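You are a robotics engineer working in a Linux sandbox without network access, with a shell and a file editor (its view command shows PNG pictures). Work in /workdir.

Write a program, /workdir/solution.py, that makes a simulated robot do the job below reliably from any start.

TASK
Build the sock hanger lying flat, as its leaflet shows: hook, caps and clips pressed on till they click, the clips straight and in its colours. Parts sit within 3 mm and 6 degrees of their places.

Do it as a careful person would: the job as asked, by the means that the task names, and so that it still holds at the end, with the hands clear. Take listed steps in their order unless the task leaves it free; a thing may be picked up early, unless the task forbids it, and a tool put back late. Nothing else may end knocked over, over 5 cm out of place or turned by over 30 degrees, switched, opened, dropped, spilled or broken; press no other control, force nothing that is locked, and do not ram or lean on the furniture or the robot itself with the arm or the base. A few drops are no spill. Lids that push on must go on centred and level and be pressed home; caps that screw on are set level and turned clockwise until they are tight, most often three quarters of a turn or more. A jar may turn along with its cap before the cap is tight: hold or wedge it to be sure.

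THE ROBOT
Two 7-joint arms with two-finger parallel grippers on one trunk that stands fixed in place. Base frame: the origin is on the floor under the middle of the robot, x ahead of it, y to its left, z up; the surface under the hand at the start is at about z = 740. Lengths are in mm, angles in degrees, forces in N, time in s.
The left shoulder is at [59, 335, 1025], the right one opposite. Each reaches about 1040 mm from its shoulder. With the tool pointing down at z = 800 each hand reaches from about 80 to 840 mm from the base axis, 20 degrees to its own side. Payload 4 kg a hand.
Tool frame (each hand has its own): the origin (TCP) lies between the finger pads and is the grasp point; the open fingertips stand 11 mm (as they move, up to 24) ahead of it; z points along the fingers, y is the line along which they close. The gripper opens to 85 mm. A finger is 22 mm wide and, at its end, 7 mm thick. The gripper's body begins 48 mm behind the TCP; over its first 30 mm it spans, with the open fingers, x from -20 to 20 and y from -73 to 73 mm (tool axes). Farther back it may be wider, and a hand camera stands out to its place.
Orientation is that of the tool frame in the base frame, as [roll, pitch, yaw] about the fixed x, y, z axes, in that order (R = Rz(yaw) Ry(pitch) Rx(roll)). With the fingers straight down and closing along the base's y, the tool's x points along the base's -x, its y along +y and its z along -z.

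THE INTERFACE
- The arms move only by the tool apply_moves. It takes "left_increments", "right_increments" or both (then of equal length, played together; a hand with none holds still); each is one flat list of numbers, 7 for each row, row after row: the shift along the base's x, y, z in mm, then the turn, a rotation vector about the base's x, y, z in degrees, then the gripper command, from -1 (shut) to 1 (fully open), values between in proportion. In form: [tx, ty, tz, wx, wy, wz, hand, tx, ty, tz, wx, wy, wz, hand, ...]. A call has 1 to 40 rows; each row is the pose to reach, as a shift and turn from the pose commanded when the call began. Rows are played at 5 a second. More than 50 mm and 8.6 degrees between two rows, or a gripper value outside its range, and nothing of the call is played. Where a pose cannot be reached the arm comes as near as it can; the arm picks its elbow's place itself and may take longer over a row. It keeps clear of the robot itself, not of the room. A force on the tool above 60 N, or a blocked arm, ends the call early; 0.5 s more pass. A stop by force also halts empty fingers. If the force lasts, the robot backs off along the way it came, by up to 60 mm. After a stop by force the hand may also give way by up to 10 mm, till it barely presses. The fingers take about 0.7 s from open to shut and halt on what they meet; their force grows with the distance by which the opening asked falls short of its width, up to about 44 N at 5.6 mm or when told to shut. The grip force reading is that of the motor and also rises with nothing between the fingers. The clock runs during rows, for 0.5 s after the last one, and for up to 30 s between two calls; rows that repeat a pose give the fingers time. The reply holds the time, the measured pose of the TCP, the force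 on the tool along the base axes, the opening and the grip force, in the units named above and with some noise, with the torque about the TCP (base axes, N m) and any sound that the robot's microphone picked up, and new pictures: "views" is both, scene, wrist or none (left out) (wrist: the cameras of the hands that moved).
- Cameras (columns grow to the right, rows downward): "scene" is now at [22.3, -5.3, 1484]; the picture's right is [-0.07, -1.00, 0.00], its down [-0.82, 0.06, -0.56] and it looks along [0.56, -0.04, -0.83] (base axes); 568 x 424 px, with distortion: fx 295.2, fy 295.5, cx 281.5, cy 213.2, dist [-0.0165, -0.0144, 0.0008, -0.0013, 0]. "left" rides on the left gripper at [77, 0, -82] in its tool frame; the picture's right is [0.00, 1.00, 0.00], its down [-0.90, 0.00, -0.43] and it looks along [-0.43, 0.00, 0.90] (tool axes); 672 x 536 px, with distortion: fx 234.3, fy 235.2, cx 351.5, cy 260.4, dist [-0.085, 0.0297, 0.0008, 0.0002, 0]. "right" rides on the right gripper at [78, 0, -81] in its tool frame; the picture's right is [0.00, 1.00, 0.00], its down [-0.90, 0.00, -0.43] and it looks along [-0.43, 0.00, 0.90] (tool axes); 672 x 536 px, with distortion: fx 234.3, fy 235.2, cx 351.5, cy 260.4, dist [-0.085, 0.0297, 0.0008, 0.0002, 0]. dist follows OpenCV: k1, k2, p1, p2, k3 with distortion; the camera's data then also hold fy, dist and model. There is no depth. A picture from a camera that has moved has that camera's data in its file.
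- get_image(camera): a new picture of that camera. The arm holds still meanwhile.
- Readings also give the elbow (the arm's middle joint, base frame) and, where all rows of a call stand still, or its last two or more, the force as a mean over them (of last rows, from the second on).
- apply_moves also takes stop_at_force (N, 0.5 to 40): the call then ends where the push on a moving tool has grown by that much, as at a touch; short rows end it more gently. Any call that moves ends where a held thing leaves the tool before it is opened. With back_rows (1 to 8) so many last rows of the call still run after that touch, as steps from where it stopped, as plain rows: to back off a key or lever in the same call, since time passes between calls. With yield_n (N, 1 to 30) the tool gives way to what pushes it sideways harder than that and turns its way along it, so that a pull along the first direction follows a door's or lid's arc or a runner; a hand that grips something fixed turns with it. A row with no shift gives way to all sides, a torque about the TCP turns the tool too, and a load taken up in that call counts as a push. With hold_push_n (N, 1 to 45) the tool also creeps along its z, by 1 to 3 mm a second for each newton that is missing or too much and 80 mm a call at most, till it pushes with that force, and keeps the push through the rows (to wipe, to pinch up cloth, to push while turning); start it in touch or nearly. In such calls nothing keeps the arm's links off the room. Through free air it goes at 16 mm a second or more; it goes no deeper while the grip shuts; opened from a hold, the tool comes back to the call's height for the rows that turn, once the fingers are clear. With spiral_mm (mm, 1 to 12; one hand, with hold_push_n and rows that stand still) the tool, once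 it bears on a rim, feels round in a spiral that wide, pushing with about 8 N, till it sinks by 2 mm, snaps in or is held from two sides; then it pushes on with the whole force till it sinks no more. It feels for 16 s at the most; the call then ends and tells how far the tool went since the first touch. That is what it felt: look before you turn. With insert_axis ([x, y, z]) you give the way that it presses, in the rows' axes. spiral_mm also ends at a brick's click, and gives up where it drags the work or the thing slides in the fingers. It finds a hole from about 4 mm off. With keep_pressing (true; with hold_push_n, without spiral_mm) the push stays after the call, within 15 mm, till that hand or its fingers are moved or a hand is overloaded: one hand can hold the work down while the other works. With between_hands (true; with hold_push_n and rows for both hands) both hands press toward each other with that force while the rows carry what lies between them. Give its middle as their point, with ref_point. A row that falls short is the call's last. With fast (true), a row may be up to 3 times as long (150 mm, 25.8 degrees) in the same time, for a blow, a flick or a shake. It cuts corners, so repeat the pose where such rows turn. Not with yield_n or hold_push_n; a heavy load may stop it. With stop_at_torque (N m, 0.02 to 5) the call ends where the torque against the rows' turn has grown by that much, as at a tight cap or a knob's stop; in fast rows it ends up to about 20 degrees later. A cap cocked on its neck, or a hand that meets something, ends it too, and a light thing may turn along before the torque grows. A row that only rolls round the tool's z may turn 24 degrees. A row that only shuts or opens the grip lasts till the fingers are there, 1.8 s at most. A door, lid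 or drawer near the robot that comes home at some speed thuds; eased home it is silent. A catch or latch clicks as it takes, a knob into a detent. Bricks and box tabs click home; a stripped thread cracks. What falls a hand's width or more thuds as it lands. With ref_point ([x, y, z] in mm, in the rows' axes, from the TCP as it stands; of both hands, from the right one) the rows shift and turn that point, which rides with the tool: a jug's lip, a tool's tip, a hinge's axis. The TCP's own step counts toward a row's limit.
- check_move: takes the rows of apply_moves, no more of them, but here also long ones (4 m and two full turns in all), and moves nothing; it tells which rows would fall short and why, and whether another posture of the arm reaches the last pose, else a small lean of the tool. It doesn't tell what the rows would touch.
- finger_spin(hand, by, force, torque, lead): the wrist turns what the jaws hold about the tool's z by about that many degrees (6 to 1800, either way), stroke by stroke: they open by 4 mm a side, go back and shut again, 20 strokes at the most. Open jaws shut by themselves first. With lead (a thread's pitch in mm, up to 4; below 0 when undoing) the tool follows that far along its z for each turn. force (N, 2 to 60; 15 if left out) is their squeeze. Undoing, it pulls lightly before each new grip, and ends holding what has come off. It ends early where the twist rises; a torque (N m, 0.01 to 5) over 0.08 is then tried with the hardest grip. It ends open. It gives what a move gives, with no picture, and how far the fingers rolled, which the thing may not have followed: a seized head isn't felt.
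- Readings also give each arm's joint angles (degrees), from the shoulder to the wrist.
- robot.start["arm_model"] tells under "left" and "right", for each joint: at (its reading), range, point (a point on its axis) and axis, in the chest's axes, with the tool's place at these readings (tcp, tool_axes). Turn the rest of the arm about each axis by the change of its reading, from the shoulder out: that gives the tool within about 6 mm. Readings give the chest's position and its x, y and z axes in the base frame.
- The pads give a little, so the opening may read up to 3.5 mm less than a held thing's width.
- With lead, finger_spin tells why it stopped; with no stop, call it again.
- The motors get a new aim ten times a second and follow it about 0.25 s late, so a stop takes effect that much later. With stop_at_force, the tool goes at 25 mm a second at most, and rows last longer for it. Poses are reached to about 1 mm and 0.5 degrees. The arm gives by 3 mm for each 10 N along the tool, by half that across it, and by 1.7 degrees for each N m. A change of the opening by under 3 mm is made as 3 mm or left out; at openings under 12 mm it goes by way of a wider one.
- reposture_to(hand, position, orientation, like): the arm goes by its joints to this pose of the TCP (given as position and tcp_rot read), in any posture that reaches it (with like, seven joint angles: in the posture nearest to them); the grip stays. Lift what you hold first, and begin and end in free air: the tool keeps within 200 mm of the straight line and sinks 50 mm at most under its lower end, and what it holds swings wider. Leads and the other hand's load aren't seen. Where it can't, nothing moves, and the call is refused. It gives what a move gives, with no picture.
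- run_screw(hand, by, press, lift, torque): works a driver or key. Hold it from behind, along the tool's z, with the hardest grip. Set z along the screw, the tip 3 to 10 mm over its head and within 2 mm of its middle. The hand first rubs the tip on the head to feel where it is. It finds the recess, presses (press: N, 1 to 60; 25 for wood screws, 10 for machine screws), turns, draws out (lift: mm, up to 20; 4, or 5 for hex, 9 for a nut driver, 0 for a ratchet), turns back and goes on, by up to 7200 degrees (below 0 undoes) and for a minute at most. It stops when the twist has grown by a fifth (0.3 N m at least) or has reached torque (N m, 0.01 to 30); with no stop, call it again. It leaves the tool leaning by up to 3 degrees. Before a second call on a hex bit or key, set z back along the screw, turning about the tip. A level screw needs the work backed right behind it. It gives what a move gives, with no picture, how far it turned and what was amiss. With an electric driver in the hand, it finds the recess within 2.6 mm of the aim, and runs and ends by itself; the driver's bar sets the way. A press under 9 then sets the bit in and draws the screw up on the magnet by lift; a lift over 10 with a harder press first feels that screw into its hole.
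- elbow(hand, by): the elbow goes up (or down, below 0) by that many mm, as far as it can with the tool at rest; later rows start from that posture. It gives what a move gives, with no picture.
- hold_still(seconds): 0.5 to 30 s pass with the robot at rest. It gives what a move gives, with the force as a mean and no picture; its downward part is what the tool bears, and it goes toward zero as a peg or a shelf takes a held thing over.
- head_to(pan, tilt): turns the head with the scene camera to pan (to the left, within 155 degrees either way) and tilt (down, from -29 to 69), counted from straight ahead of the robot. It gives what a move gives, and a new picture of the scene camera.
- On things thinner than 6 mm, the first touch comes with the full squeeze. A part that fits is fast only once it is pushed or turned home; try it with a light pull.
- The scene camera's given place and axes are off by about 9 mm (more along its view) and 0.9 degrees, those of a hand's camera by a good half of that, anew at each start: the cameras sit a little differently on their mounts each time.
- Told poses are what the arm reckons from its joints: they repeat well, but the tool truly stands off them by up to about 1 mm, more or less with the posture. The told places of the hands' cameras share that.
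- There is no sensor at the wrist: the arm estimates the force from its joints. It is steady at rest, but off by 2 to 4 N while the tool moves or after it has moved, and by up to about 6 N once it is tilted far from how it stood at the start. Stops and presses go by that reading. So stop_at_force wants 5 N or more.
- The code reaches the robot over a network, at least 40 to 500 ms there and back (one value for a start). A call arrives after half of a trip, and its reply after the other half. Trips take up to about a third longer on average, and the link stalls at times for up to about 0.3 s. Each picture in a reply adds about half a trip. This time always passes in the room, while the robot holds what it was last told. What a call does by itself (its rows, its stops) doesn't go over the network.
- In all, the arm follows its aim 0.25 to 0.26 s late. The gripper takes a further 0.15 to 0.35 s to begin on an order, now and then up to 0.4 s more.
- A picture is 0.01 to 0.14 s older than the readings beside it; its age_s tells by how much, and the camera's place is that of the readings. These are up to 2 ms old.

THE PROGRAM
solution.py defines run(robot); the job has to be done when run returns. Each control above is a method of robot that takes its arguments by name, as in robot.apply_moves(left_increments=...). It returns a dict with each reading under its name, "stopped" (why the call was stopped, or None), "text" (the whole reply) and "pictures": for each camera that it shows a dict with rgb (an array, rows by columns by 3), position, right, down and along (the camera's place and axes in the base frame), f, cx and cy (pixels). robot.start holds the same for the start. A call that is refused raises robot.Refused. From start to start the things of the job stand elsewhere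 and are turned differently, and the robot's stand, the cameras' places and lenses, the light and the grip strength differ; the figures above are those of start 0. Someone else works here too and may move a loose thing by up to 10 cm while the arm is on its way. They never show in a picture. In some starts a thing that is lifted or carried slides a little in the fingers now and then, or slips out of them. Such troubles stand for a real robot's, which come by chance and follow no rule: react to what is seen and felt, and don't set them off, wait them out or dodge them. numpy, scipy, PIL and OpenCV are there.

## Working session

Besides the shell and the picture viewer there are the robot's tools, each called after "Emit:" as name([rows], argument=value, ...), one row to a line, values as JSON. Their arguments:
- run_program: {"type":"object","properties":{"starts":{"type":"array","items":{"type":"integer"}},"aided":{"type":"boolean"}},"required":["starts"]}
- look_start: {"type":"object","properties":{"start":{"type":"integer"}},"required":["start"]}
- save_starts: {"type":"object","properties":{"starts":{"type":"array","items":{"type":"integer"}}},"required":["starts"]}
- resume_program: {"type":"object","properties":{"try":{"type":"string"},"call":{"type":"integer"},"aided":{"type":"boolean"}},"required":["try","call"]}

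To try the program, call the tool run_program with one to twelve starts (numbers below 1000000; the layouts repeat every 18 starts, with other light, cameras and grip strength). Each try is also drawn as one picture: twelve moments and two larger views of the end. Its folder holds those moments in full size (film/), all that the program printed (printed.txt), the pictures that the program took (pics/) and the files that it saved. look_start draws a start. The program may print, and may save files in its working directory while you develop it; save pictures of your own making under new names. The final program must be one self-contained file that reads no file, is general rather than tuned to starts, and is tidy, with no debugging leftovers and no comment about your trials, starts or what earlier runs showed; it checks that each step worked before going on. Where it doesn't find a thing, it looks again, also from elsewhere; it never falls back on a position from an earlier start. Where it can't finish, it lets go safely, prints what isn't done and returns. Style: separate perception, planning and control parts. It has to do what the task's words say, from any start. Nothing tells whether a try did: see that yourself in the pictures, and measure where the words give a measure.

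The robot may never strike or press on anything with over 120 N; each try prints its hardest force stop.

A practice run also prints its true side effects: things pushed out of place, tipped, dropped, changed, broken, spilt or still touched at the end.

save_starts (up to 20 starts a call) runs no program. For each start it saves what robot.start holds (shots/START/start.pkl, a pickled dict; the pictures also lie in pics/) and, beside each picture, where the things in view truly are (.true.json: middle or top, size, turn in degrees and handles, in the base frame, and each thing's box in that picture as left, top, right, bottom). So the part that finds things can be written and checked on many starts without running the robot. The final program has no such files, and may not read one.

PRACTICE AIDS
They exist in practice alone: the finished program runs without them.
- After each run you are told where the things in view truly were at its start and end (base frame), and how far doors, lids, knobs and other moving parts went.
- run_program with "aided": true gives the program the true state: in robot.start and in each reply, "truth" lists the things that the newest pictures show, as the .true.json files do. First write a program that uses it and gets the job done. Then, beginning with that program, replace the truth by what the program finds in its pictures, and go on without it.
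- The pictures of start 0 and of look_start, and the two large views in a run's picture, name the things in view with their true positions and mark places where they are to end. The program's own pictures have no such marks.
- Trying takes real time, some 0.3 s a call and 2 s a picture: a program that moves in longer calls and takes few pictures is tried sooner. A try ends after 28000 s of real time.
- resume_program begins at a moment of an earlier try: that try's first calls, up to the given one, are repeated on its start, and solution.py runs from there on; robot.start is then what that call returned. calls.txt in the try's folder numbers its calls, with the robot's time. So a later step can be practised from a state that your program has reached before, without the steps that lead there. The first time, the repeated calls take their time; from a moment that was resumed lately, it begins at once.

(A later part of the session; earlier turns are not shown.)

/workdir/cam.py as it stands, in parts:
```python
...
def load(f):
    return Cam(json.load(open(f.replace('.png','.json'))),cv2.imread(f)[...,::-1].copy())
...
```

Emit:
run_program(starts=[0,1,2,3,4,5,6,7,8], aided=true)

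```text
start 0: the program ran to its end; ended at 113 s after 80 calls; force stops 0; side effects: none; picture: runs/013_start0/film.png
truly, at the start (base frame, mm): white hanger frame middle [515.0, -15.0, 760.0], turned -90.0 degrees; teal hanger bar middle [329.0, -15.0, 760.0], turned -90.0 degrees; grey hanger link middle [610.0, 408.0, 755.0], turned -35.0 degrees; grey hanger link middle [555.0, -405.0, 755.0], turned -90.0 degrees; teal hanger hook middle [631.0, -113.0, 756.0], turned -53.0 degrees; black press cap middle [505.0, 447.0, 746.0], turned 147.0 degrees; black press cap middle [661.0, 118.0, 746.0], turned -161.0 degrees; black press cap middle [606.0, -205.0, 755.0], turned 31.0 degrees; black press cap middle [738.0, -378.0, 746.0], turned 84.0 degrees; red hanger clip middle [416.0, 39.0, 756.0], turned 10.0 degrees; yellow hanger clip middle [262.0, -233.0, 749.0], turned -78.0 degrees; blue hanger clip middle [425.0, 160.0, 756.0], turned -135.0 degrees; blue hanger clip middle [387.0, -307.0, 756.0], turned 175.0 degrees; yellow hanger clip middle [490.0, -242.0, 756.0], turned -25.0 degrees; red hanger clip middle [430.0, 360.0, 756.0], turned -90.0 degrees; blue hanger clip middle [301.0, -347.0, 756.0], turned 85.0 degrees
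truly, at the end (base frame, mm): white hanger frame middle [515.0, -15.0, 760.0], turned -90.0 degrees; teal hanger bar middle [329.0, -15.0, 760.0], turned -90.0 degrees; grey hanger link middle [610.0, 408.0, 755.0], turned -35.0 degrees; grey hanger link middle [555.0, -405.0, 755.0], turned -90.0 degrees; teal hanger hook middle [631.0, -113.0, 756.0], turned -53.0 degrees; black press cap middle [505.0, 447.0, 746.0], turned 147.0 degrees; black press cap middle [661.0, 118.0, 746.0], turned -161.0 degrees; black press cap middle [606.0, -205.0, 755.0], turned 31.0 degrees; red hanger clip middle [416.0, 39.0, 756.0], turned 10.0 degrees; yellow hanger clip middle [262.0, -233.0, 749.0], turned -78.0 degrees; blue hanger clip middle [425.0, 160.0, 756.0], turned -135.0 degrees; blue hanger clip middle [387.0, -307.0, 756.0], turned 175.0 degrees; yellow hanger clip middle [490.0, -242.0, 756.0], turned -25.0 degrees; red hanger clip middle [430.0, 360.0, 756.0], turned -90.0 degrees; blue hanger clip middle [301.0, -347.0, 756.0], turned 85.0 degrees; red hanger clip middle [449.0, 286.0, 756.0], turned -157.0 degrees

start 1: the program ran to its end; ended at 136 s after 87 calls; force stops 0; side effects: none; picture: runs/013_start1/film.png
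truly, at the start (base frame, mm): white hanger frame middle [700.0, 85.0, 760.0], turned -89.0 degrees; teal hanger bar middle [514.0, 83.0, 760.0], turned -89.0 degrees; grey hanger link middle [765.0, 479.0, 755.0], turned 98.0 degrees; grey hanger link middle [785.0, -315.0, 755.0], turned -178.0 degrees; teal hanger hook middle [778.0, -137.0, 756.0], turned -43.0 degrees; black press cap middle [873.0, 442.0, 746.0], turned 81.0 degrees; black press cap middle [774.0, 279.0, 755.0], turned -176.0 degrees; black press cap middle [739.0, -336.0, 755.0], turned 174.0 degrees; black press cap middle [840.0, -226.0, 746.0], turned -2.0 degrees; red hanger clip middle [611.0, 128.0, 756.0], turned -17.0 degrees; yellow hanger clip middle [629.0, -333.0, 756.0], turned -46.0 degrees; blue hanger clip middle [563.0, 283.0, 756.0], turned -159.0 degrees; blue hanger clip middle [523.0, -143.0, 756.0], turned 80.0 degrees; yellow hanger clip middle [671.0, -232.0, 756.0], turned 139.0 degrees; red hanger clip middle [509.0, 410.0, 756.0], turned -40.0 degrees; blue hanger clip middle [643.0, -141.0, 756.0], turned 69.0 degrees
truly, at the end (base frame, mm): white hanger frame middle [700.0, 85.0, 760.0], turned -89.0 degrees; teal hanger bar middle [514.0, 83.0, 760.0], turned -89.0 degrees; grey hanger link middle [765.0, 479.0, 755.0], turned 98.0 degrees; grey hanger link middle [785.0, -315.0, 755.0], turned -178.0 degrees; teal hanger hook middle [778.0, -137.0, 756.0], turned -43.0 degrees; black press cap middle [873.0, 442.0, 746.0], turned 81.0 degrees; black press cap middle [774.0, 279.0, 755.0], turned -176.0 degrees; black press cap middle [739.0, -336.0, 755.0], turned 174.0 degrees; black press cap middle [840.0, -226.0, 746.0], turned -2.0 degrees; red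 hanger clip middle [611.0, 128.0, 756.0], turned -17.0 degrees; yellow hanger clip middle [629.0, -333.0, 756.0], turned -46.0 degrees; blue hanger clip middle [563.0, 283.0, 756.0], turned -159.0 degrees; blue hanger clip middle [523.0, -143.0, 756.0], turned 80.0 degrees; yellow hanger clip middle [671.0, -232.0, 756.0], turned 139.0 degrees; red hanger clip middle [509.0, 410.0, 756.0], turned -40.0 degrees; blue hanger clip middle [643.0, -141.0, 756.0], turned 69.0 degrees

start 2: the program ran to its end; ended at 149 s after 80 calls; force stops 0; side effects: none; picture: runs/013_start2/film.png
truly, at the start (base frame, mm): white hanger frame middle [615.0, 35.0, 760.0], turned -90.0 degrees; teal hanger bar middle [429.0, 35.0, 760.0], turned -90.0 degrees; grey hanger link middle [711.0, 188.0, 755.0], turned -14.0 degrees; grey hanger link middle [815.0, -351.0, 746.0], turned -5.0 degrees; teal hanger hook middle [629.0, -239.0, 756.0], turned 13.0 degrees; black press cap middle [641.0, 290.0, 755.0], turned 59.0 degrees; black press cap middle [607.0, 302.0, 755.0], turned -156.0 degrees; black press cap middle [672.0, -116.0, 755.0], turned -80.0 degrees; black press cap middle [758.0, -257.0, 746.0], turned -96.0 degrees; red hanger clip middle [439.0, 369.0, 756.0], turned 169.0 degrees; yellow hanger clip middle [396.0, -184.0, 756.0], turned 110.0 degrees; blue hanger clip middle [436.0, 258.0, 756.0], turned -98.0 degrees; blue hanger clip middle [504.0, -11.0, 756.0], turned 67.0 degrees; yellow hanger clip middle [564.0, -408.0, 755.0], turned 1.0 degrees; red hanger clip middle [567.0, 484.0, 754.0], turned -129.0 degrees; blue hanger clip middle [520.0, -298.0, 756.0], turned 176.0 degrees
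truly, at the end (base frame, mm): white hanger frame middle [615.0, 35.0, 760.0], turned -90.0 degrees; teal hanger bar middle [429.0, 35.0, 760.0], turned -90.0 degrees; grey hanger link middle [711.0, 188.0, 755.0], turned -14.0 degrees; grey hanger link middle [815.0, -351.0, 746.0], turned -5.0 degrees; teal hanger hook middle [629.0, -239.0, 756.0], turned 13.0 degrees; black press cap middle [641.0, 290.0, 755.0], turned 59.0 degrees; black press cap middle [607.0, 302.0, 755.0], turned -156.0 degrees; black press cap middle [672.0, -116.0, 755.0], turned -80.0 degrees; black press cap middle [758.0, -257.0, 746.0], turned -96.0 degrees; red hanger clip middle [439.0, 369.0, 756.0], turned 169.0 degrees; yellow hanger clip middle [396.0, -184.0, 756.0], turned 110.0 degrees; blue hanger clip middle [436.0, 258.0, 756.0], turned -98.0 degrees; blue hanger clip middle [504.0, -11.0, 756.0], turned 67.0 degrees; yellow hanger clip middle [564.0, -408.0, 755.0], turned 1.0 degrees; red hanger clip middle [567.0, 484.0, 754.0], turned -129.0 degrees; blue hanger clip middle [520.0, -298.0, 756.0], turned 176.0 degrees

start 3: the program ran to its end; ended at 128 s after 75 calls; force stops 0; side effects: none; picture: runs/013_start3/film.png
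truly, at the start (base frame, mm): white hanger frame middle [666.0, 85.0, 760.0], turned -90.0 degrees; teal hanger bar middle [488.0, 124.0, 760.0], turned -89.0 degrees; grey hanger link middle [763.0, 501.0, 755.0], turned 147.0 degrees; grey hanger link middle [850.0, -178.0, 746.0], turned -66.0 degrees; teal hanger hook middle [725.0, -259.0, 756.0], turned -23.0 degrees; black press cap middle [807.0, 179.0, 746.0], turned -172.0 degrees; black press cap middle [730.0, 288.0, 755.0], turned 8.0 degrees; black press cap middle [663.0, -229.0, 755.0], turned -169.0 degrees; black press cap middle [808.0, -357.0, 746.0], turned -81.0 degrees; red hanger clip middle [457.0, 415.0, 756.0], turned -1.0 degrees; yellow hanger clip middle [546.0, 152.0, 756.0], turned 158.0 degrees; blue hanger clip middle [636.0, 312.0, 756.0], turned 123.0 degrees; blue hanger clip middle [498.0, -137.0, 756.0], turned -77.0 degrees; yellow hanger clip middle [441.0, -331.0, 756.0], turned -133.0 degrees; red hanger clip middle [580.0, 460.0, 756.0], turned -90.0 degrees; blue hanger clip middle [493.0, -77.0, 756.0], turned 106.0 degrees
truly, at the end (base frame, mm): white hanger frame middle [666.0, 85.0, 760.0], turned -90.0 degrees; teal hanger bar middle [488.0, 124.0, 760.0], turned -89.0 degrees; grey hanger link middle [763.0, 501.0, 755.0], turned 147.0 degrees; grey hanger link middle [850.0, -178.0, 746.0], turned -66.0 degrees; teal hanger hook middle [725.0, -259.0, 756.0], turned -23.0 degrees; black press cap middle [807.0, 179.0, 746.0], turned -172.0 degrees; black press cap middle [730.0, 288.0, 755.0], turned 8.0 degrees; black press cap middle [663.0, -229.0, 755.0], turned -169.0 degrees; black press cap middle [808.0, -357.0, 746.0], turned -81.0 degrees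; red hanger clip middle [457.0, 415.0, 756.0], turned -1.0 degrees; yellow hanger clip middle [546.0, 152.0, 756.0], turned 158.0 degrees; blue hanger clip middle [636.0, 312.0, 756.0], turned 123.0 degrees; blue hanger clip middle [498.0, -137.0, 756.0], turned -77.0 degrees; yellow hanger clip middle [441.0, -331.0, 756.0], turned -133.0 degrees; red hanger clip middle [580.0, 460.0, 756.0], turned -90.0 degrees; blue hanger clip middle [493.0, -77.0, 756.0], turned 106.0 degrees

start 4: the program ran to its end; ended at 152 s after 84 calls; force stops 0; side effects: none; picture: runs/013_start4/film.png
truly, at the start (base frame, mm): white hanger frame middle [617.0, -57.0, 760.0], turned -89.0 degrees; teal hanger bar middle [411.0, -45.0, 760.0], turned -104.0 degrees; grey hanger link middle [772.0, 266.0, 751.0], turned 69.0 degrees; grey hanger link middle [774.0, -408.0, 751.0], turned 144.0 degrees; teal hanger hook middle [648.0, -283.0, 756.0], turned -125.0 degrees; black press cap middle [672.0, 319.0, 755.0], turned -108.0 degrees; black press cap middle [691.0, 192.0, 755.0], turned 61.0 degrees; black press cap middle [759.0, -277.0, 746.0], turned 106.0 degrees; black press cap middle [696.0, -352.0, 755.0], turned 34.0 degrees; red hanger clip middle [527.0, 382.0, 756.0], turned -48.0 degrees; yellow hanger clip middle [521.0, -217.0, 756.0], turned 23.0 degrees; blue hanger clip middle [500.0, 279.0, 756.0], turned -92.0 degrees; blue hanger clip middle [545.0, -318.0, 756.0], turned 101.0 degrees; yellow hanger clip middle [417.0, -256.0, 756.0], turned -81.0 degrees; red hanger clip middle [522.0, 315.0, 756.0], turned -89.0 degrees; blue hanger clip middle [565.0, -460.0, 756.0], turned -30.0 degrees
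truly, at the end (base frame, mm): white hanger frame middle [617.0, -57.0, 760.0], turned -89.0 degrees; teal hanger bar middle [411.0, -45.0, 760.0], turned -104.0 degrees; grey hanger link middle [772.0, 266.0, 751.0], turned 69.0 degrees; grey hanger link middle [774.0, -408.0, 751.0], turned 144.0 degrees; teal hanger hook middle [648.0, -283.0, 756.0], turned -125.0 degrees; black press cap middle [672.0, 319.0, 755.0], turned -108.0 degrees; black press cap middle [691.0, 192.0, 755.0], turned 61.0 degrees; black press cap middle [759.0, -277.0, 746.0], turned 106.0 degrees; black press cap middle [696.0, -352.0, 755.0], turned 34.0 degrees; red hanger clip middle [527.0, 382.0, 756.0], turned -48.0 degrees; yellow hanger clip middle [521.0, -217.0, 756.0], turned 23.0 degrees; blue hanger clip middle [500.0, 279.0, 756.0], turned -92.0 degrees; blue hanger clip middle [545.0, -318.0, 756.0], turned 101.0 degrees; yellow hanger clip middle [417.0, -256.0, 756.0], turned -81.0 degrees; red hanger clip middle [522.0, 315.0, 756.0], turned -89.0 degrees; blue hanger clip middle [565.0, -460.0, 756.0], turned -30.0 degrees

start 5: the program ran to its end; ended at 120 s after 81 calls; force stops 0; side effects: none; picture: runs/013_start5/film.png
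truly, at the start (base frame, mm): white hanger frame middle [715.0, -65.0, 760.0], turned -90.0 degrees; teal hanger bar middle [529.0, -65.0, 760.0], turned -90.0 degrees; grey hanger link middle [728.0, 356.0, 755.0], turned 84.0 degrees; grey hanger link middle [854.0, -494.0, 748.0], turned 1.0 degrees; teal hanger hook middle [765.0, -315.0, 756.0], turned -90.0 degrees; black press cap middle [817.0, 60.0, 755.0], turned -173.0 degrees; black press cap middle [857.0, 241.0, 746.0], turned 101.0 degrees; black press cap middle [858.0, -234.0, 746.0], turned 110.0 degrees; black press cap middle [730.0, -390.0, 755.0], turned -90.0 degrees; red hanger clip middle [618.0, 107.0, 756.0], turned -180.0 degrees; yellow hanger clip middle [642.0, -464.0, 756.0], turned -74.0 degrees; blue hanger clip middle [559.0, 304.0, 756.0], turned -9.0 degrees; blue hanger clip middle [663.0, -318.0, 756.0], turned -98.0 degrees; yellow hanger clip middle [531.0, -510.0, 756.0], turned -178.0 degrees; red hanger clip middle [694.0, 285.0, 756.0], turned -60.0 degrees; blue hanger clip middle [514.0, -323.0, 756.0], turned -48.0 degrees
truly, at the end (base frame, mm): white hanger frame middle [715.0, -65.0, 760.0], turned -90.0 degrees; teal hanger bar middle [529.0, -65.0, 760.0], turned -90.0 degrees; grey hanger link middle [728.0, 356.0, 755.0], turned 84.0 degrees; grey hanger link middle [854.0, -494.0, 748.0], turned 1.0 degrees; teal hanger hook middle [765.0, -315.0, 756.0], turned -90.0 degrees; black press cap middle [817.0, 60.0, 755.0], turned -173.0 degrees; black press cap middle [857.0, 241.0, 746.0], turned 101.0 degrees; black press cap middle [858.0, -234.0, 746.0], turned 110.0 degrees; black press cap middle [730.0, -390.0, 755.0], turned -90.0 degrees;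 red hanger clip middle [618.0, 107.0, 756.0], turned -180.0 degrees; yellow hanger clip middle [642.0, -464.0, 756.0], turned -74.0 degrees; blue hanger clip middle [559.0, 304.0, 756.0], turned -9.0 degrees; blue hanger clip middle [663.0, -318.0, 756.0], turned -98.0 degrees; yellow hanger clip middle [531.0, -510.0, 756.0], turned -178.0 degrees; red hanger clip middle [694.0, 285.0, 756.0], turned -60.0 degrees; blue hanger clip middle [514.0, -323.0, 756.0], turned -48.0 degrees

start 6: the program ran to its end; ended at 123 s after 78 calls; force stops 0; side effects: none; picture: runs/013_start6/film.png
truly, at the start (base frame, mm): white hanger frame middle [715.0, -65.0, 760.0], turned -90.0 degrees; teal hanger bar middle [459.0, -10.0, 753.0], turned -91.0 degrees; grey hanger link middle [751.0, 179.0, 755.0], turned -156.0 degrees; grey hanger link middle [783.0, -471.0, 755.0], turned 34.0 degrees; teal hanger hook middle [808.0, -151.0, 756.0], turned 31.0 degrees; black press cap middle [842.0, -46.0, 748.0], turned -92.0 degrees; black press cap middle [742.0, 387.0, 746.0], turned 175.0 degrees; black press cap middle [746.0, -394.0, 755.0], turned -37.0 degrees; black press cap middle [712.0, -257.0, 755.0], turned -26.0 degrees; red hanger clip middle [601.0, 39.0, 756.0], turned 86.0 degrees; yellow hanger clip middle [506.0, -283.0, 756.0], turned 85.0 degrees; blue hanger clip middle [540.0, 378.0, 756.0], turned 1.0 degrees; blue hanger clip middle [648.0, -396.0, 756.0], turned -88.0 degrees; yellow hanger clip middle [615.0, -489.0, 756.0], turned 129.0 degrees; red hanger clip middle [627.0, 94.0, 756.0], turned 93.0 degrees; blue hanger clip middle [594.0, -300.0, 756.0], turned -15.0 degrees
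truly, at the end (base frame, mm): white hanger frame middle [715.0, -65.0, 760.0], turned -90.0 degrees; teal hanger bar middle [459.0, -10.0, 753.0], turned -91.0 degrees; grey hanger link middle [751.0, 179.0, 755.0], turned -156.0 degrees; grey hanger link middle [783.0, -471.0, 755.0], turned 34.0 degrees; teal hanger hook middle [808.0, -151.0, 756.0], turned 31.0 degrees; black press cap middle [842.0, -46.0, 748.0], turned -92.0 degrees; black press cap middle [742.0, 387.0, 746.0], turned 175.0 degrees; black press cap middle [746.0, -394.0, 755.0], turned -37.0 degrees; black press cap middle [712.0, -257.0, 755.0], turned -26.0 degrees; red hanger clip middle [601.0, 39.0, 756.0], turned 86.0 degrees; yellow hanger clip middle [506.0, -283.0, 756.0], turned 85.0 degrees; blue hanger clip middle [540.0, 378.0, 756.0], turned 1.0 degrees; blue hanger clip middle [648.0, -396.0, 756.0], turned -88.0 degrees; yellow hanger clip middle [615.0, -489.0, 756.0], turned 129.0 degrees; red hanger clip middle [627.0, 94.0, 756.0], turned 93.0 degrees; blue hanger clip middle [594.0, -300.0, 756.0], turned -15.0 degrees

start 7: the program ran to its end; ended at 126 s after 81 calls; force stops 0; side effects: none; picture: runs/013_start7/film.png
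truly, at the start (base frame, mm): white hanger frame middle [665.0, 35.0, 760.0], turned -90.0 degrees; teal hanger bar middle [524.0, 2.0, 760.0], turned 91.0 degrees; grey hanger link middle [737.0, 262.0, 755.0], turned 166.0 degrees; grey hanger link middle [735.0, -201.0, 755.0], turned 69.0 degrees; teal hanger hook middle [758.0, -83.0, 756.0], turned 168.0 degrees; black press cap middle [807.0, 393.0, 746.0], turned 89.0 degrees; black press cap middle [743.0, 61.0, 755.0], turned -126.0 degrees; black press cap middle [699.0, -327.0, 755.0], turned 136.0 degrees; black press cap middle [832.0, -281.0, 746.0], turned 37.0 degrees; red hanger clip middle [469.0, 129.0, 756.0], turned 6.0 degrees; yellow hanger clip middle [471.0, -191.0, 756.0], turned -6.0 degrees; blue hanger clip middle [461.0, 461.0, 756.0], turned -130.0 degrees; blue hanger clip middle [580.0, -270.0, 756.0], turned -90.0 degrees; yellow hanger clip middle [481.0, -411.0, 755.0], turned 7.0 degrees; red hanger clip middle [597.0, 235.0, 756.0], turned -85.0 degrees; blue hanger clip middle [646.0, -181.0, 756.0], turned 172.0 degrees
truly, at the end (base frame, mm): white hanger frame middle [665.0, 35.0, 760.0], turned -90.0 degrees; teal hanger bar middle [524.0, 2.0, 760.0], turned 91.0 degrees; grey hanger link middle [737.0, 262.0, 755.0], turned 166.0 degrees; grey hanger link middle [735.0, -201.0, 755.0], turned 69.0 degrees; teal hanger hook middle [758.0, -83.0, 756.0], turned 168.0 degrees; black press cap middle [807.0, 393.0, 746.0], turned 89.0 degrees; black press cap middle [743.0, 61.0, 755.0], turned -126.0 degrees; black press cap middle [699.0, -327.0, 755.0], turned 136.0 degrees; black press cap middle [832.0, -281.0, 746.0], turned 37.0 degrees; red hanger clip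 middle [469.0, 129.0, 756.0], turned 6.0 degrees; yellow hanger clip middle [471.0, -191.0, 756.0], turned -6.0 degrees; blue hanger clip middle [461.0, 461.0, 756.0], turned -130.0 degrees; blue hanger clip middle [580.0, -270.0, 756.0], turned -90.0 degrees; yellow hanger clip middle [481.0, -411.0, 755.0], turned 7.0 degrees; red hanger clip middle [597.0, 235.0, 756.0], turned -85.0 degrees; blue hanger clip middle [646.0, -181.0, 756.0], turned 172.0 degrees

start 8: the program ran to its end; ended at 120 s after 76 calls; force stops 0; side effects: none; picture: runs/013_start8/film.png
truly, at the start (base frame, mm): white hanger frame middle [615.0, 85.0, 760.0], turned -90.0 degrees; teal hanger bar middle [429.0, 85.0, 760.0], turned -90.0 degrees; grey hanger link middle [715.0, 518.0, 755.0], turned -49.0 degrees; grey hanger link middle [889.0, -176.0, 746.0], turned 50.0 degrees; teal hanger hook middle [739.0, -117.0, 754.0], turned -5.0 degrees; black press cap middle [705.0, 324.0, 755.0], turned -147.0 degrees; black press cap middle [621.0, 492.0, 755.0], turned 2.0 degrees; black press cap middle [661.0, -201.0, 755.0], turned -111.0 degrees; black press cap middle [618.0, -281.0, 755.0], turned 113.0 degrees; red hanger clip middle [527.0, 458.0, 756.0], turned 101.0 degrees; yellow hanger clip middle [417.0, -115.0, 756.0], turned 111.0 degrees; blue hanger clip middle [393.0, 304.0, 757.0], turned -84.0 degrees; blue hanger clip middle [530.0, -265.0, 756.0], turned 33.0 degrees; yellow hanger clip middle [450.0, -381.0, 749.0], turned -2.0 degrees; red hanger clip middle [408.0, 538.0, 747.0], turned -80.0 degrees; blue hanger clip middle [543.0, -162.0, 756.0], turned 125.0 degrees
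truly, at the end (base frame, mm): white hanger frame middle [615.0, 85.0, 760.0], turned -90.0 degrees; teal hanger bar middle [429.0, 85.0, 760.0], turned -90.0 degrees; grey hanger link middle [715.0, 518.0, 755.0], turned -49.0 degrees; grey hanger link middle [889.0, -176.0, 746.0], turned 50.0 degrees; teal hanger hook middle [739.0, -117.0, 754.0], turned -5.0 degrees; black press cap middle [705.0, 324.0, 755.0], turned -147.0 degrees; black press cap middle [621.0, 492.0, 755.0], turned 2.0 degrees; black press cap middle [661.0, -201.0, 755.0], turned -111.0 degrees; black press cap middle [618.0, -281.0, 755.0], turned 113.0 degrees; red hanger clip middle [527.0, 458.0, 756.0], turned 101.0 degrees; yellow hanger clip middle [417.0, -115.0, 756.0], turned 111.0 degrees; blue hanger clip middle [393.0, 304.0, 757.0], turned -84.0 degrees; blue hanger clip middle [530.0, -265.0, 756.0], turned 33.0 degrees; yellow hanger clip middle [450.0, -381.0, 749.0], turned -2.0 degrees; red hanger clip middle [408.0, 538.0, 747.0], turned -80.0 degrees; blue hanger clip middle [543.0, -162.0, 756.0], turned 125.0 degrees
```

```bash
cd /workdir; grep -hE 'cannot|TROUBLE' runs/013*/log.txt | cut -c1-150; cat runs/013*/log.txt | sed 's/  */ /g' | grep -E 'err [1-9][0-9]' | cut -c1-200 | head -30
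```

```text
cannot look right ('part', {'name': 'yellow hanger clip', 'centre': [450.0, -381.0, 749.0], 'size': [18.0, 82.0, 14.0], 'yaw': -2.0, 'tilt': 90, 'foot
right home [ 380.4 -280.2 1000. ] [ 0.2 -7.5 -10.8 126.1 3.5 41.6 -13.4] pred err 13.0 sw 3.0 0.0 elbow [ 4. -336. 1442.] t: 19.3
right home [ 379.7 -280.8 1000. ] [ 7. -7.5 -4.9 126.1 5.1 42.1 -15.1] pred err 14.5 sw 1.0 -1.0 elbow [ 6. -342. 1442.] t: 15.8
right home [ 379.9 -280. 999.5] [ 1.4 -7.5 -9.9 126.2 4. 41.6 -14. ] pred err 12.7 sw 2.0 0.0 elbow [ 4. -337. 1442.] t: 17.2
left home [ 379.8 279.5 1000.2] [ 5.8 -7.5 -6.1 126.1 4.9 42. -15.3] pred err 11.1 sw -2.0 0.0 elbow [ 5. 341. 1442.] t: 10.1
```

Emit:
run_program(starts=[9,10,11,12,13,14,15,16,17], aided=true)

```text
start 9: the program ran to its end; ended at 154 s after 82 calls; force stops 0; side effects: none; picture: runs/014_start9/film.png
truly, at the start (base frame, mm): white hanger frame middle [616.0, 35.0, 760.0], turned -90.0 degrees; teal hanger bar middle [357.0, 76.0, 751.0], turned 94.0 degrees; grey hanger link middle [610.0, 417.0, 755.0], turned 48.0 degrees; grey hanger link middle [738.0, -342.0, 753.0], turned -169.0 degrees; teal hanger hook middle [716.0, -49.0, 756.0], turned 163.0 degrees; black press cap middle [753.0, 235.0, 746.0], turned -172.0 degrees; black press cap middle [698.0, 182.0, 755.0], turned 29.0 degrees; black press cap middle [650.0, -192.0, 755.0], turned 168.0 degrees; black press cap middle [707.0, -167.0, 755.0], turned 118.0 degrees; red hanger clip middle [428.0, 398.0, 756.0], turned -78.0 degrees; yellow hanger clip middle [480.0, 44.0, 756.0], turned 140.0 degrees; blue hanger clip middle [414.0, 289.0, 756.0], turned -46.0 degrees; blue hanger clip middle [427.0, -239.0, 756.0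], turned -166.0 degrees; yellow hanger clip middle [433.0, -337.0, 756.0], turned -71.0 degrees; red hanger clip middle [520.0, 128.0, 756.0], turned 112.0 degrees; blue hanger clip middle [510.0, -83.0, 756.0], turned -27.0 degrees
truly, at the end (base frame, mm): white hanger frame middle [616.0, 35.0, 760.0], turned -90.0 degrees; teal hanger bar middle [357.0, 76.0, 751.0], turned 94.0 degrees; grey hanger link middle [610.0, 417.0, 755.0], turned 48.0 degrees; grey hanger link middle [738.0, -342.0, 753.0], turned -169.0 degrees; teal hanger hook middle [716.0, -49.0, 756.0], turned 163.0 degrees; black press cap middle [753.0, 235.0, 746.0], turned -172.0 degrees; black press cap middle [698.0, 182.0, 755.0], turned 29.0 degrees; black press cap middle [650.0, -192.0, 755.0], turned 168.0 degrees; black press cap middle [707.0, -167.0, 755.0], turned 118.0 degrees; red hanger clip middle [428.0, 398.0, 756.0], turned -78.0 degrees; yellow hanger clip middle [480.0, 44.0, 756.0], turned 140.0 degrees; blue hanger clip middle [414.0, 289.0, 756.0], turned -46.0 degrees; blue hanger clip middle [427.0, -239.0, 756.0], turned -166.0 degrees; yellow hanger clip middle [433.0, -337.0, 756.0], turned -71.0 degrees; red hanger clip middle [520.0, 128.0, 756.0], turned 112.0 degrees; blue hanger clip middle [510.0, -83.0, 756.0], turned -27.0 degrees

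start 10: the program ran to its end; ended at 113 s after 77 calls; force stops 0; side effects: none; picture: runs/014_start10/film.png
truly, at the start (base frame, mm): white hanger frame middle [665.0, 35.0, 760.0], turned -90.0 degrees; teal hanger bar middle [479.0, 35.0, 760.0], turned -90.0 degrees; grey hanger link middle [773.0, 480.0, 754.0], turned -71.0 degrees; grey hanger link middle [758.0, -413.0, 753.0], turned 75.0 degrees; teal hanger hook middle [834.0, -217.0, 747.0], turned -142.0 degrees; black press cap middle [745.0, 304.0, 755.0], turned -25.0 degrees; black press cap middle [825.0, 202.0, 746.0], turned -53.0 degrees; black press cap middle [800.0, -19.0, 746.0], turned 57.0 degrees; black press cap middle [717.0, -206.0, 755.0], turned 111.0 degrees; red hanger clip middle [602.0, 216.0, 756.0], turned 8.0 degrees; yellow hanger clip middle [456.0, -301.0, 756.0], turned -46.0 degrees; blue hanger clip middle [545.0, 297.0, 756.0], turned 18.0 degrees; blue hanger clip middle [563.0, -81.0, 756.0], turned -41.0 degrees; yellow hanger clip middle [505.0, -409.0, 756.0], turned -152.0 degrees; red hanger clip middle [600.0, 416.0, 756.0], turned 1.0 degrees; blue hanger clip middle [482.0, -218.0, 756.0], turned -98.0 degrees
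truly, at the end (base frame, mm): white hanger frame middle [665.0, 35.0, 760.0], turned -90.0 degrees; teal hanger bar middle [479.0, 35.0, 760.0], turned -90.0 degrees; grey hanger link middle [773.0, 480.0, 754.0], turned -71.0 degrees; grey hanger link middle [758.0, -413.0, 753.0], turned 75.0 degrees; teal hanger hook middle [834.0, -217.0, 747.0], turned -142.0 degrees; black press cap middle [745.0, 304.0, 755.0], turned -25.0 degrees; black press cap middle [825.0, 202.0, 746.0], turned -53.0 degrees; black press cap middle [800.0, -19.0, 746.0], turned 57.0 degrees; black press cap middle [717.0, -206.0, 755.0], turned 111.0 degrees; red hanger clip middle [602.0, 216.0, 756.0], turned 8.0 degrees; yellow hanger clip middle [456.0, -301.0, 756.0], turned -46.0 degrees; blue hanger clip middle [545.0, 297.0, 756.0], turned 18.0 degrees; blue hanger clip middle [563.0, -81.0, 756.0], turned -41.0 degrees; yellow hanger clip middle [505.0, -409.0, 756.0], turned -152.0 degrees; red hanger clip middle [600.0, 416.0, 756.0], turned 1.0 degrees; blue hanger clip middle [482.0, -218.0, 756.0], turned -98.0 degrees

start 11: the program ran to its end; ended at 102 s after 76 calls; force stops 0; side effects: none; picture: runs/014_start11/film.png
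truly, at the start (base frame, mm): white hanger frame middle [615.0, -65.0, 760.0], turned -90.0 degrees; teal hanger bar middle [429.0, -65.0, 760.0], turned -90.0 degrees; grey hanger link middle [635.0, 223.0, 755.0], turned -27.0 degrees; grey hanger link middle [685.0, -491.0, 755.0], turned -12.0 degrees; teal hanger hook middle [705.0, -319.0, 756.0], turned -120.0 degrees; black press cap middle [683.0, 106.0, 755.0], turned 109.0 degrees; black press cap middle [713.0, 223.0, 755.0], turned -40.0 degrees; black press cap middle [751.0, -68.0, 746.0], turned 177.0 degrees; black press cap middle [754.0, -442.0, 746.0], turned -154.0 degrees; red hanger clip middle [431.0, 300.0, 756.0], turned 110.0 degrees; yellow hanger clip middle [585.0, -297.0, 756.0], turned 163.0 degrees; blue hanger clip middle [515.0, 127.0, 756.0], turned 73.0 degrees; blue hanger clip middle [566.0, -370.0, 756.0], turned -77.0 degrees; yellow hanger clip middle [579.0, -490.0, 756.0], turned 164.0 degrees; red hanger clip middle [388.0, 385.0, 753.0], turned -122.0 degrees; blue hanger clip middle [441.0, -270.0, 756.0], turned -102.0 degrees
truly, at the end (base frame, mm): white hanger frame middle [615.0, -65.0, 760.0], turned -90.0 degrees; teal hanger bar middle [429.0, -65.0, 760.0], turned -90.0 degrees; grey hanger link middle [635.0, 223.0, 755.0], turned -27.0 degrees; grey hanger link middle [685.0, -491.0, 755.0], turned -12.0 degrees; teal hanger hook middle [705.0, -319.0, 756.0], turned -120.0 degrees; black press cap middle [683.0, 106.0, 755.0], turned 109.0 degrees; black press cap middle [713.0, 223.0, 755.0], turned -40.0 degrees; black press cap middle [751.0, -68.0, 746.0], turned 177.0 degrees; black press cap middle [754.0, -442.0, 746.0], turned -154.0 degrees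; red hanger clip middle [431.0, 300.0, 756.0], turned 110.0 degrees; yellow hanger clip middle [585.0, -297.0, 756.0], turned 163.0 degrees; blue hanger clip middle [515.0, 127.0, 756.0], turned 73.0 degrees; blue hanger clip middle [566.0, -370.0, 756.0], turned -77.0 degrees; yellow hanger clip middle [579.0, -490.0, 756.0], turned 164.0 degrees; red hanger clip middle [388.0, 385.0, 753.0], turned -122.0 degrees; blue hanger clip middle [441.0, -270.0, 756.0], turned -102.0 degrees

start 12: the program ran to its end; ended at 115 s after 84 calls; force stops 0; side effects: none; picture: runs/014_start12/film.png
truly, at the start (base frame, mm): white hanger frame middle [665.0, -15.0, 760.0], turned -90.0 degrees; teal hanger bar middle [479.0, -15.0, 760.0], turned -90.0 degrees; grey hanger link middle [769.0, 138.0, 755.0], turned 118.0 degrees; grey hanger link middle [702.0, -443.0, 755.0], turned -155.0 degrees; teal hanger hook middle [772.0, -129.0, 756.0], turned 95.0 degrees; black press cap middle [901.0, 228.0, 746.0], turned 83.0 degrees; black press cap middle [662.0, 182.0, 755.0], turned 168.0 degrees; black press cap middle [706.0, -335.0, 755.0], turned -87.0 degrees; black press cap middle [809.0, -333.0, 746.0], turned -88.0 degrees; red hanger clip middle [423.0, 158.0, 749.0], turned -89.0 degrees; yellow hanger clip middle [449.0, -236.0, 756.0], turned 128.0 degrees; blue hanger clip middle [605.0, 77.0, 756.0], turned -5.0 degrees; blue hanger clip middle [573.0, -74.0, 756.0], turned -167.0 degrees; yellow hanger clip middle [515.0, -332.0, 756.0], turned -67.0 degrees; red hanger clip middle [573.0, 349.0, 756.0], turned 79.0 degrees; blue hanger clip middle [508.0, -432.0, 756.0], turned -60.0 degrees
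truly, at the end (base frame, mm): white hanger frame middle [665.0, -15.0, 760.0], turned -90.0 degrees; teal hanger bar middle [479.0, -15.0, 760.0], turned -90.0 degrees; grey hanger link middle [769.0, 138.0, 755.0], turned 118.0 degrees; grey hanger link middle [702.0, -443.0, 755.0], turned -155.0 degrees; teal hanger hook middle [772.0, -129.0, 756.0], turned 95.0 degrees; black press cap middle [901.0, 228.0, 746.0], turned 83.0 degrees; black press cap middle [662.0, 182.0, 755.0], turned 168.0 degrees; black press cap middle [706.0, -335.0, 755.0], turned -87.0 degrees; black press cap middle [809.0, -333.0, 746.0], turned -88.0 degrees; red hanger clip middle [423.0, 158.0, 749.0], turned -89.0 degrees; yellow hanger clip middle [449.0, -236.0, 756.0], turned 128.0 degrees; blue hanger clip middle [605.0, 77.0, 756.0], turned -5.0 degrees; blue hanger clip middle [573.0, -74.0, 756.0], turned -167.0 degrees; yellow hanger clip middle [515.0, -332.0, 756.0], turned -67.0 degrees; red hanger clip middle [573.0, 349.0, 756.0], turned 79.0 degrees; blue hanger clip middle [508.0, -432.0, 756.0], turned -60.0 degrees

start 13: the program ran to its end; ended at 131 s after 78 calls; force stops 0; side effects: none; picture: runs/014_start13/film.png
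truly, at the start (base frame, mm): white hanger frame middle [613.0, -75.0, 760.0], turned -80.0 degrees; teal hanger bar middle [473.0, -71.0, 760.0], turned -72.0 degrees; grey hanger link middle [750.0, 2.0, 755.0], turned -154.0 degrees; grey hanger link middle [719.0, -542.0, 755.0], turned -25.0 degrees; teal hanger hook middle [703.0, -345.0, 756.0], turned -125.0 degrees; black press cap middle [700.0, 303.0, 755.0], turned 64.0 degrees; black press cap middle [808.0, 291.0, 746.0], turned -160.0 degrees; black press cap middle [716.0, -162.0, 755.0], turned -173.0 degrees; black press cap middle [714.0, -217.0, 755.0], turned 8.0 degrees; red hanger clip middle [479.0, 201.0, 756.0], turned -120.0 degrees; yellow hanger clip middle [458.0, -392.0, 756.0], turned -121.0 degrees; blue hanger clip middle [648.0, 142.0, 756.0], turned 72.0 degrees; blue hanger clip middle [580.0, -420.0, 756.0], turned -90.0 degrees; yellow hanger clip middle [548.0, -541.0, 756.0], turned -69.0 degrees; red hanger clip middle [581.0, 204.0, 756.0], turned 100.0 degrees; blue hanger clip middle [541.0, -313.0, 756.0], turned -41.0 degrees
truly, at the end (base frame, mm): white hanger frame middle [613.0, -75.0, 760.0], turned -80.0 degrees; teal hanger bar middle [473.0, -71.0, 760.0], turned -72.0 degrees; grey hanger link middle [750.0, 2.0, 755.0], turned -154.0 degrees; grey hanger link middle [719.0, -542.0, 755.0], turned -25.0 degrees; teal hanger hook middle [703.0, -345.0, 756.0], turned -125.0 degrees; black press cap middle [700.0, 303.0, 755.0], turned 64.0 degrees; black press cap middle [808.0, 291.0, 746.0], turned -160.0 degrees; black press cap middle [716.0, -162.0, 755.0], turned -173.0 degrees; black press cap middle [714.0, -217.0, 755.0], turned 8.0 degrees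; red hanger clip middle [479.0, 201.0, 756.0], turned -120.0 degrees; yellow hanger clip middle [458.0, -392.0, 756.0], turned -121.0 degrees; blue hanger clip middle [648.0, 142.0, 756.0], turned 72.0 degrees; blue hanger clip middle [580.0, -420.0, 756.0], turned -90.0 degrees; yellow hanger clip middle [548.0, -541.0, 756.0], turned -69.0 degrees; red hanger clip middle [581.0, 204.0, 756.0], turned 100.0 degrees; blue hanger clip middle [541.0, -313.0, 756.0], turned -41.0 degrees

start 14: the program ran to its end; ended at 132 s after 76 calls; force stops 0; side effects: none; picture: runs/014_start14/film.png
truly, at the start (base frame, mm): white hanger frame middle [715.0, -13.0, 760.0], turned -89.0 degrees; teal hanger bar middle [471.0, 79.0, 757.0], turned 84.0 degrees; grey hanger link middle [770.0, 229.0, 755.0], turned 69.0 degrees; grey hanger link middle [781.0, -423.0, 755.0], turned 123.0 degrees; teal hanger hook middle [736.0, -238.0, 756.0], turned -116.0 degrees; black press cap middle [717.0, 420.0, 755.0], turned -44.0 degrees; black press cap middle [752.0, 372.0, 755.0], turned 122.0 degrees; black press cap middle [819.0, -334.0, 755.0], turned 95.0 degrees; black press cap middle [903.0, -295.0, 746.0], turned 21.0 degrees; red hanger clip middle [549.0, 228.0, 756.0], turned 179.0 degrees; yellow hanger clip middle [518.0, -206.0, 756.0], turned -31.0 degrees; blue hanger clip middle [648.0, 124.0, 756.0], turned -9.0 degrees; blue hanger clip middle [625.0, -209.0, 756.0], turned -50.0 degrees; yellow hanger clip middle [503.0, -460.0, 755.0], turned 35.0 degrees; red hanger clip middle [515.0, 379.0, 756.0], turned 140.0 degrees; blue hanger clip middle [602.0, -119.0, 756.0], turned -135.0 degrees
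truly, at the end (base frame, mm): white hanger frame middle [715.0, -13.0, 760.0], turned -89.0 degrees; teal hanger bar middle [471.0, 79.0, 757.0], turned 84.0 degrees; grey hanger link middle [770.0, 229.0, 755.0], turned 69.0 degrees; grey hanger link middle [781.0, -423.0, 755.0], turned 123.0 degrees; teal hanger hook middle [736.0, -238.0, 756.0], turned -116.0 degrees; black press cap middle [717.0, 420.0, 755.0], turned -44.0 degrees; black press cap middle [752.0, 372.0, 755.0], turned 122.0 degrees; black press cap middle [819.0, -334.0, 755.0], turned 95.0 degrees; black press cap middle [903.0, -295.0, 746.0], turned 21.0 degrees; red hanger clip middle [549.0, 228.0, 756.0], turned 179.0 degrees; yellow hanger clip middle [518.0, -206.0, 756.0], turned -31.0 degrees; blue hanger clip middle [648.0, 124.0, 756.0], turned -9.0 degrees; blue hanger clip middle [625.0, -209.0, 756.0], turned -50.0 degrees; yellow hanger clip middle [503.0, -460.0, 755.0], turned 35.0 degrees; red hanger clip middle [515.0, 379.0, 756.0], turned 140.0 degrees; blue hanger clip middle [602.0, -119.0, 756.0], turned -135.0 degrees

start 15: the program ran to its end; ended at 109 s after 83 calls; force stops 0; side effects: none; picture: runs/014_start15/film.png
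truly, at the start (base frame, mm): white hanger frame middle [548.0, -13.0, 760.0], turned -86.0 degrees; teal hanger bar middle [420.0, -38.0, 760.0], turned -90.0 degrees; grey hanger link middle [749.0, 365.0, 752.0], turned 64.0 degrees; grey hanger link middle [669.0, -450.0, 755.0], turned -151.0 degrees; teal hanger hook middle [663.0, -277.0, 756.0], turned -134.0 degrees; black press cap middle [666.0, -9.0, 755.0], turned 121.0 degrees; black press cap middle [716.0, 171.0, 755.0], turned 76.0 degrees; black press cap middle [715.0, -74.0, 755.0], turned -86.0 degrees; black press cap middle [753.0, -103.0, 746.0], turned 145.0 degrees; red hanger clip middle [529.0, 401.0, 756.0], turned 11.0 degrees; yellow hanger clip middle [405.0, -336.0, 756.0], turned 84.0 degrees; blue hanger clip middle [423.0, 166.0, 756.0], turned -107.0 degrees; blue hanger clip middle [520.0, -343.0, 756.0], turned -90.0 degrees; yellow hanger clip middle [413.0, -455.0, 756.0], turned 72.0 degrees; red hanger clip middle [569.0, 196.0, 756.0], turned 112.0 degrees; blue hanger clip middle [467.0, -260.0, 756.0], turned -60.0 degrees
truly, at the end (base frame, mm): white hanger frame middle [548.0, -13.0, 760.0], turned -86.0 degrees; teal hanger bar middle [420.0, -38.0, 760.0], turned -90.0 degrees; grey hanger link middle [749.0, 365.0, 752.0], turned 64.0 degrees; grey hanger link middle [669.0, -450.0, 755.0], turned -151.0 degrees; teal hanger hook middle [663.0, -277.0, 756.0], turned -134.0 degrees; black press cap middle [666.0, -9.0, 755.0], turned 121.0 degrees; black press cap middle [716.0, 171.0, 755.0], turned 76.0 degrees; black press cap middle [715.0, -74.0, 755.0], turned -86.0 degrees; black press cap middle [753.0, -103.0, 746.0], turned 145.0 degrees; red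 hanger clip middle [529.0, 401.0, 756.0], turned 11.0 degrees; yellow hanger clip middle [405.0, -336.0, 756.0], turned 84.0 degrees; blue hanger clip middle [423.0, 166.0, 756.0], turned -107.0 degrees; blue hanger clip middle [520.0, -343.0, 756.0], turned -90.0 degrees; yellow hanger clip middle [413.0, -455.0, 756.0], turned 72.0 degrees; red hanger clip middle [569.0, 196.0, 756.0], turned 112.0 degrees; blue hanger clip middle [467.0, -260.0, 756.0], turned -60.0 degrees

start 16: the program ran to its end; ended at 129 s after 81 calls; force stops 0; side effects: none; picture: runs/014_start16/film.png
truly, at the start (base frame, mm): white hanger frame middle [711.0, -111.0, 760.0], turned -90.0 degrees; teal hanger bar middle [525.0, -112.0, 760.0], turned -90.0 degrees; grey hanger link middle [819.0, 221.0, 755.0], turned -30.0 degrees; grey hanger link middle [820.0, -526.0, 755.0], turned -89.0 degrees; teal hanger hook middle [787.0, -348.0, 756.0], turned 105.0 degrees; black press cap middle [843.0, 75.0, 746.0], turned 121.0 degrees; black press cap middle [784.0, 325.0, 755.0], turned -142.0 degrees; black press cap middle [861.0, -203.0, 746.0], turned -158.0 degrees; black press cap middle [777.0, -268.0, 755.0], turned 90.0 degrees; red hanger clip middle [515.0, 240.0, 756.0], turned 119.0 degrees; yellow hanger clip middle [464.0, -193.0, 749.0], turned -82.0 degrees; blue hanger clip middle [627.0, 245.0, 756.0], turned -5.0 degrees; blue hanger clip middle [588.0, -549.0, 757.0], turned -6.0 degrees; yellow hanger clip middle [520.0, -508.0, 756.0], turned 117.0 degrees; red hanger clip middle [614.0, -15.0, 756.0], turned -176.0 degrees; blue hanger clip middle [578.0, -191.0, 756.0], turned 21.0 degrees
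truly, at the end (base frame, mm): white hanger frame middle [711.0, -111.0, 760.0], turned -90.0 degrees; teal hanger bar middle [525.0, -112.0, 760.0], turned -90.0 degrees; grey hanger link middle [819.0, 221.0, 755.0], turned -30.0 degrees; grey hanger link middle [820.0, -526.0, 755.0], turned -89.0 degrees; teal hanger hook middle [787.0, -348.0, 756.0], turned 105.0 degrees; black press cap middle [843.0, 75.0, 746.0], turned 121.0 degrees; black press cap middle [784.0, 325.0, 755.0], turned -142.0 degrees; black press cap middle [861.0, -203.0, 746.0], turned -158.0 degrees; black press cap middle [777.0, -268.0, 755.0], turned 90.0 degrees; red hanger clip middle [515.0, 240.0, 756.0], turned 119.0 degrees; yellow hanger clip middle [464.0, -193.0, 749.0], turned -82.0 degrees; blue hanger clip middle [627.0, 245.0, 756.0], turned -5.0 degrees; blue hanger clip middle [588.0, -549.0, 757.0], turned -6.0 degrees; yellow hanger clip middle [520.0, -508.0, 756.0], turned 117.0 degrees; red hanger clip middle [614.0, -15.0, 756.0], turned -176.0 degrees; blue hanger clip middle [578.0, -191.0, 756.0], turned 21.0 degrees

start 17: the program ran to its end; ended at 127 s after 87 calls; force stops 0; side effects: none; picture: runs/014_start17/film.png
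truly, at the start (base frame, mm): white hanger frame middle [665.0, 35.0, 760.0], turned -90.0 degrees; teal hanger bar middle [497.0, 11.0, 760.0], turned -105.0 degrees; grey hanger link middle [806.0, 415.0, 753.0], turned -106.0 degrees; grey hanger link middle [898.0, -227.0, 746.0], turned -121.0 degrees; teal hanger hook middle [725.0, -382.0, 756.0], turned 91.0 degrees; black press cap middle [769.0, 259.0, 755.0], turned -116.0 degrees; black press cap middle [804.0, 337.0, 746.0], turned -173.0 degrees; black press cap middle [707.0, -196.0, 755.0], turned -119.0 degrees; black press cap middle [799.0, -57.0, 746.0], turned -121.0 degrees; red hanger clip middle [497.0, 290.0, 756.0], turned 169.0 degrees; yellow hanger clip middle [475.0, -248.0, 756.0], turned -101.0 degrees; blue hanger clip middle [593.0, 173.0, 756.0], turned -163.0 degrees; blue hanger clip middle [580.0, -404.0, 756.0], turned 155.0 degrees; yellow hanger clip middle [419.0, -348.0, 749.0], turned -101.0 degrees; red hanger clip middle [597.0, 333.0, 756.0], turned 164.0 degrees; blue hanger clip middle [597.0, -20.0, 756.0], turned 17.0 degrees
truly, at the end (base frame, mm): white hanger frame middle [665.0, 35.0, 760.0], turned -90.0 degrees; teal hanger bar middle [497.0, 11.0, 760.0], turned -105.0 degrees; grey hanger link middle [806.0, 415.0, 753.0], turned -106.0 degrees; grey hanger link middle [898.0, -227.0, 746.0], turned -121.0 degrees; teal hanger hook middle [725.0, -382.0, 756.0], turned 91.0 degrees; black press cap middle [769.0, 259.0, 755.0], turned -116.0 degrees; black press cap middle [707.0, -196.0, 755.0], turned -119.0 degrees; red hanger clip middle [497.0, 290.0, 756.0], turned 169.0 degrees; yellow hanger clip middle [475.0, -248.0, 756.0], turned -101.0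 degrees; blue hanger clip middle [593.0, 173.0, 756.0], turned -163.0 degrees; blue hanger clip middle [580.0, -404.0, 756.0], turned 155.0 degrees; yellow hanger clip middle [419.0, -348.0, 749.0], turned -101.0 degrees; red hanger clip middle [597.0, 333.0, 756.0], turned 164.0 degrees; blue hanger clip middle [597.0, -20.0, 756.0], turned 17.0 degrees; red hanger clip middle [608.0, 501.0, 749.0], turned -173.0 degrees; yellow hanger clip middle [454.0, -187.0, 756.0], turned 92.0 degrees
```

```bash
cd /workdir; grep -hE 'cannot|TROUBLE' runs/014*/log.txt | cut -c1-150; for i in $(seq 0 17); do cp runs/01[34]_start$i/data.pkl data/$i.pkl; done; python3 - <<'E'
import pickle
for s in range(18):
    D=pickle.load(open(f'data/{s}.pkl','rb'))
    T=D['things']
    print(s,len(T),[(t['name'].split()[-1],t['tilt']) for t in T if t['tilt']])
E
```

```text
0 17 [('hook', 14), ('cap', 180), ('cap', 180), ('clip', 90)]
1 20 []
2 17 [('clip', 12), ('clip', 14)]
3 16 [('cap', 180), ('clip', 17)]
4 19 [('link', 5), ('link', 7), ('cap', 180)]
5 18 [('clip', 90), ('link', 111)]
6 16 [('bar', 90), ('cap', 90)]
7 16 [('clip', 11)]
8 16 [('hook', 15), ('clip', 14), ('clip', 90)]
9 16 [('link', 23)]
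10 16 [('link', 20), ('link', 20)]
11 17 [('clip', 15)]
12 18 [('clip', 90)]
13 19 []
14 17 [('bar', 13), ('clip', 13)]
15 18 [('clip', 90), ('link', 6)]
16 19 [('clip', 90), ('clip', 14)]
17 18 [('link', 6), ('clip', 90), ('clip', 90)]
```

```bash
cd /workdir; python3 - <<'E'
import pickle,numpy as np,cv2
ims=[]
for s in range(18):
    D=pickle.load(open(f'data/{s}.pkl','rb'))
    c=[p for p in D['pics'] if p['tag']=='cal' and p['side']==('left' if s%2 else 'right')][1]
    ims.append(cv2.putText(c['rgb'][:380].copy(),str(s),(5,30),0,1,(0,255,0),2))
im=np.vstack([np.hstack(ims[i:i+3]) for i in range(0,18,3)])
cv2.imwrite('v/a.png',cv2.resize(im,None,fx=.8,fy=.8,interpolation=cv2.INTER_AREA)[...,::-1])
E
```

```text
(no output)
```

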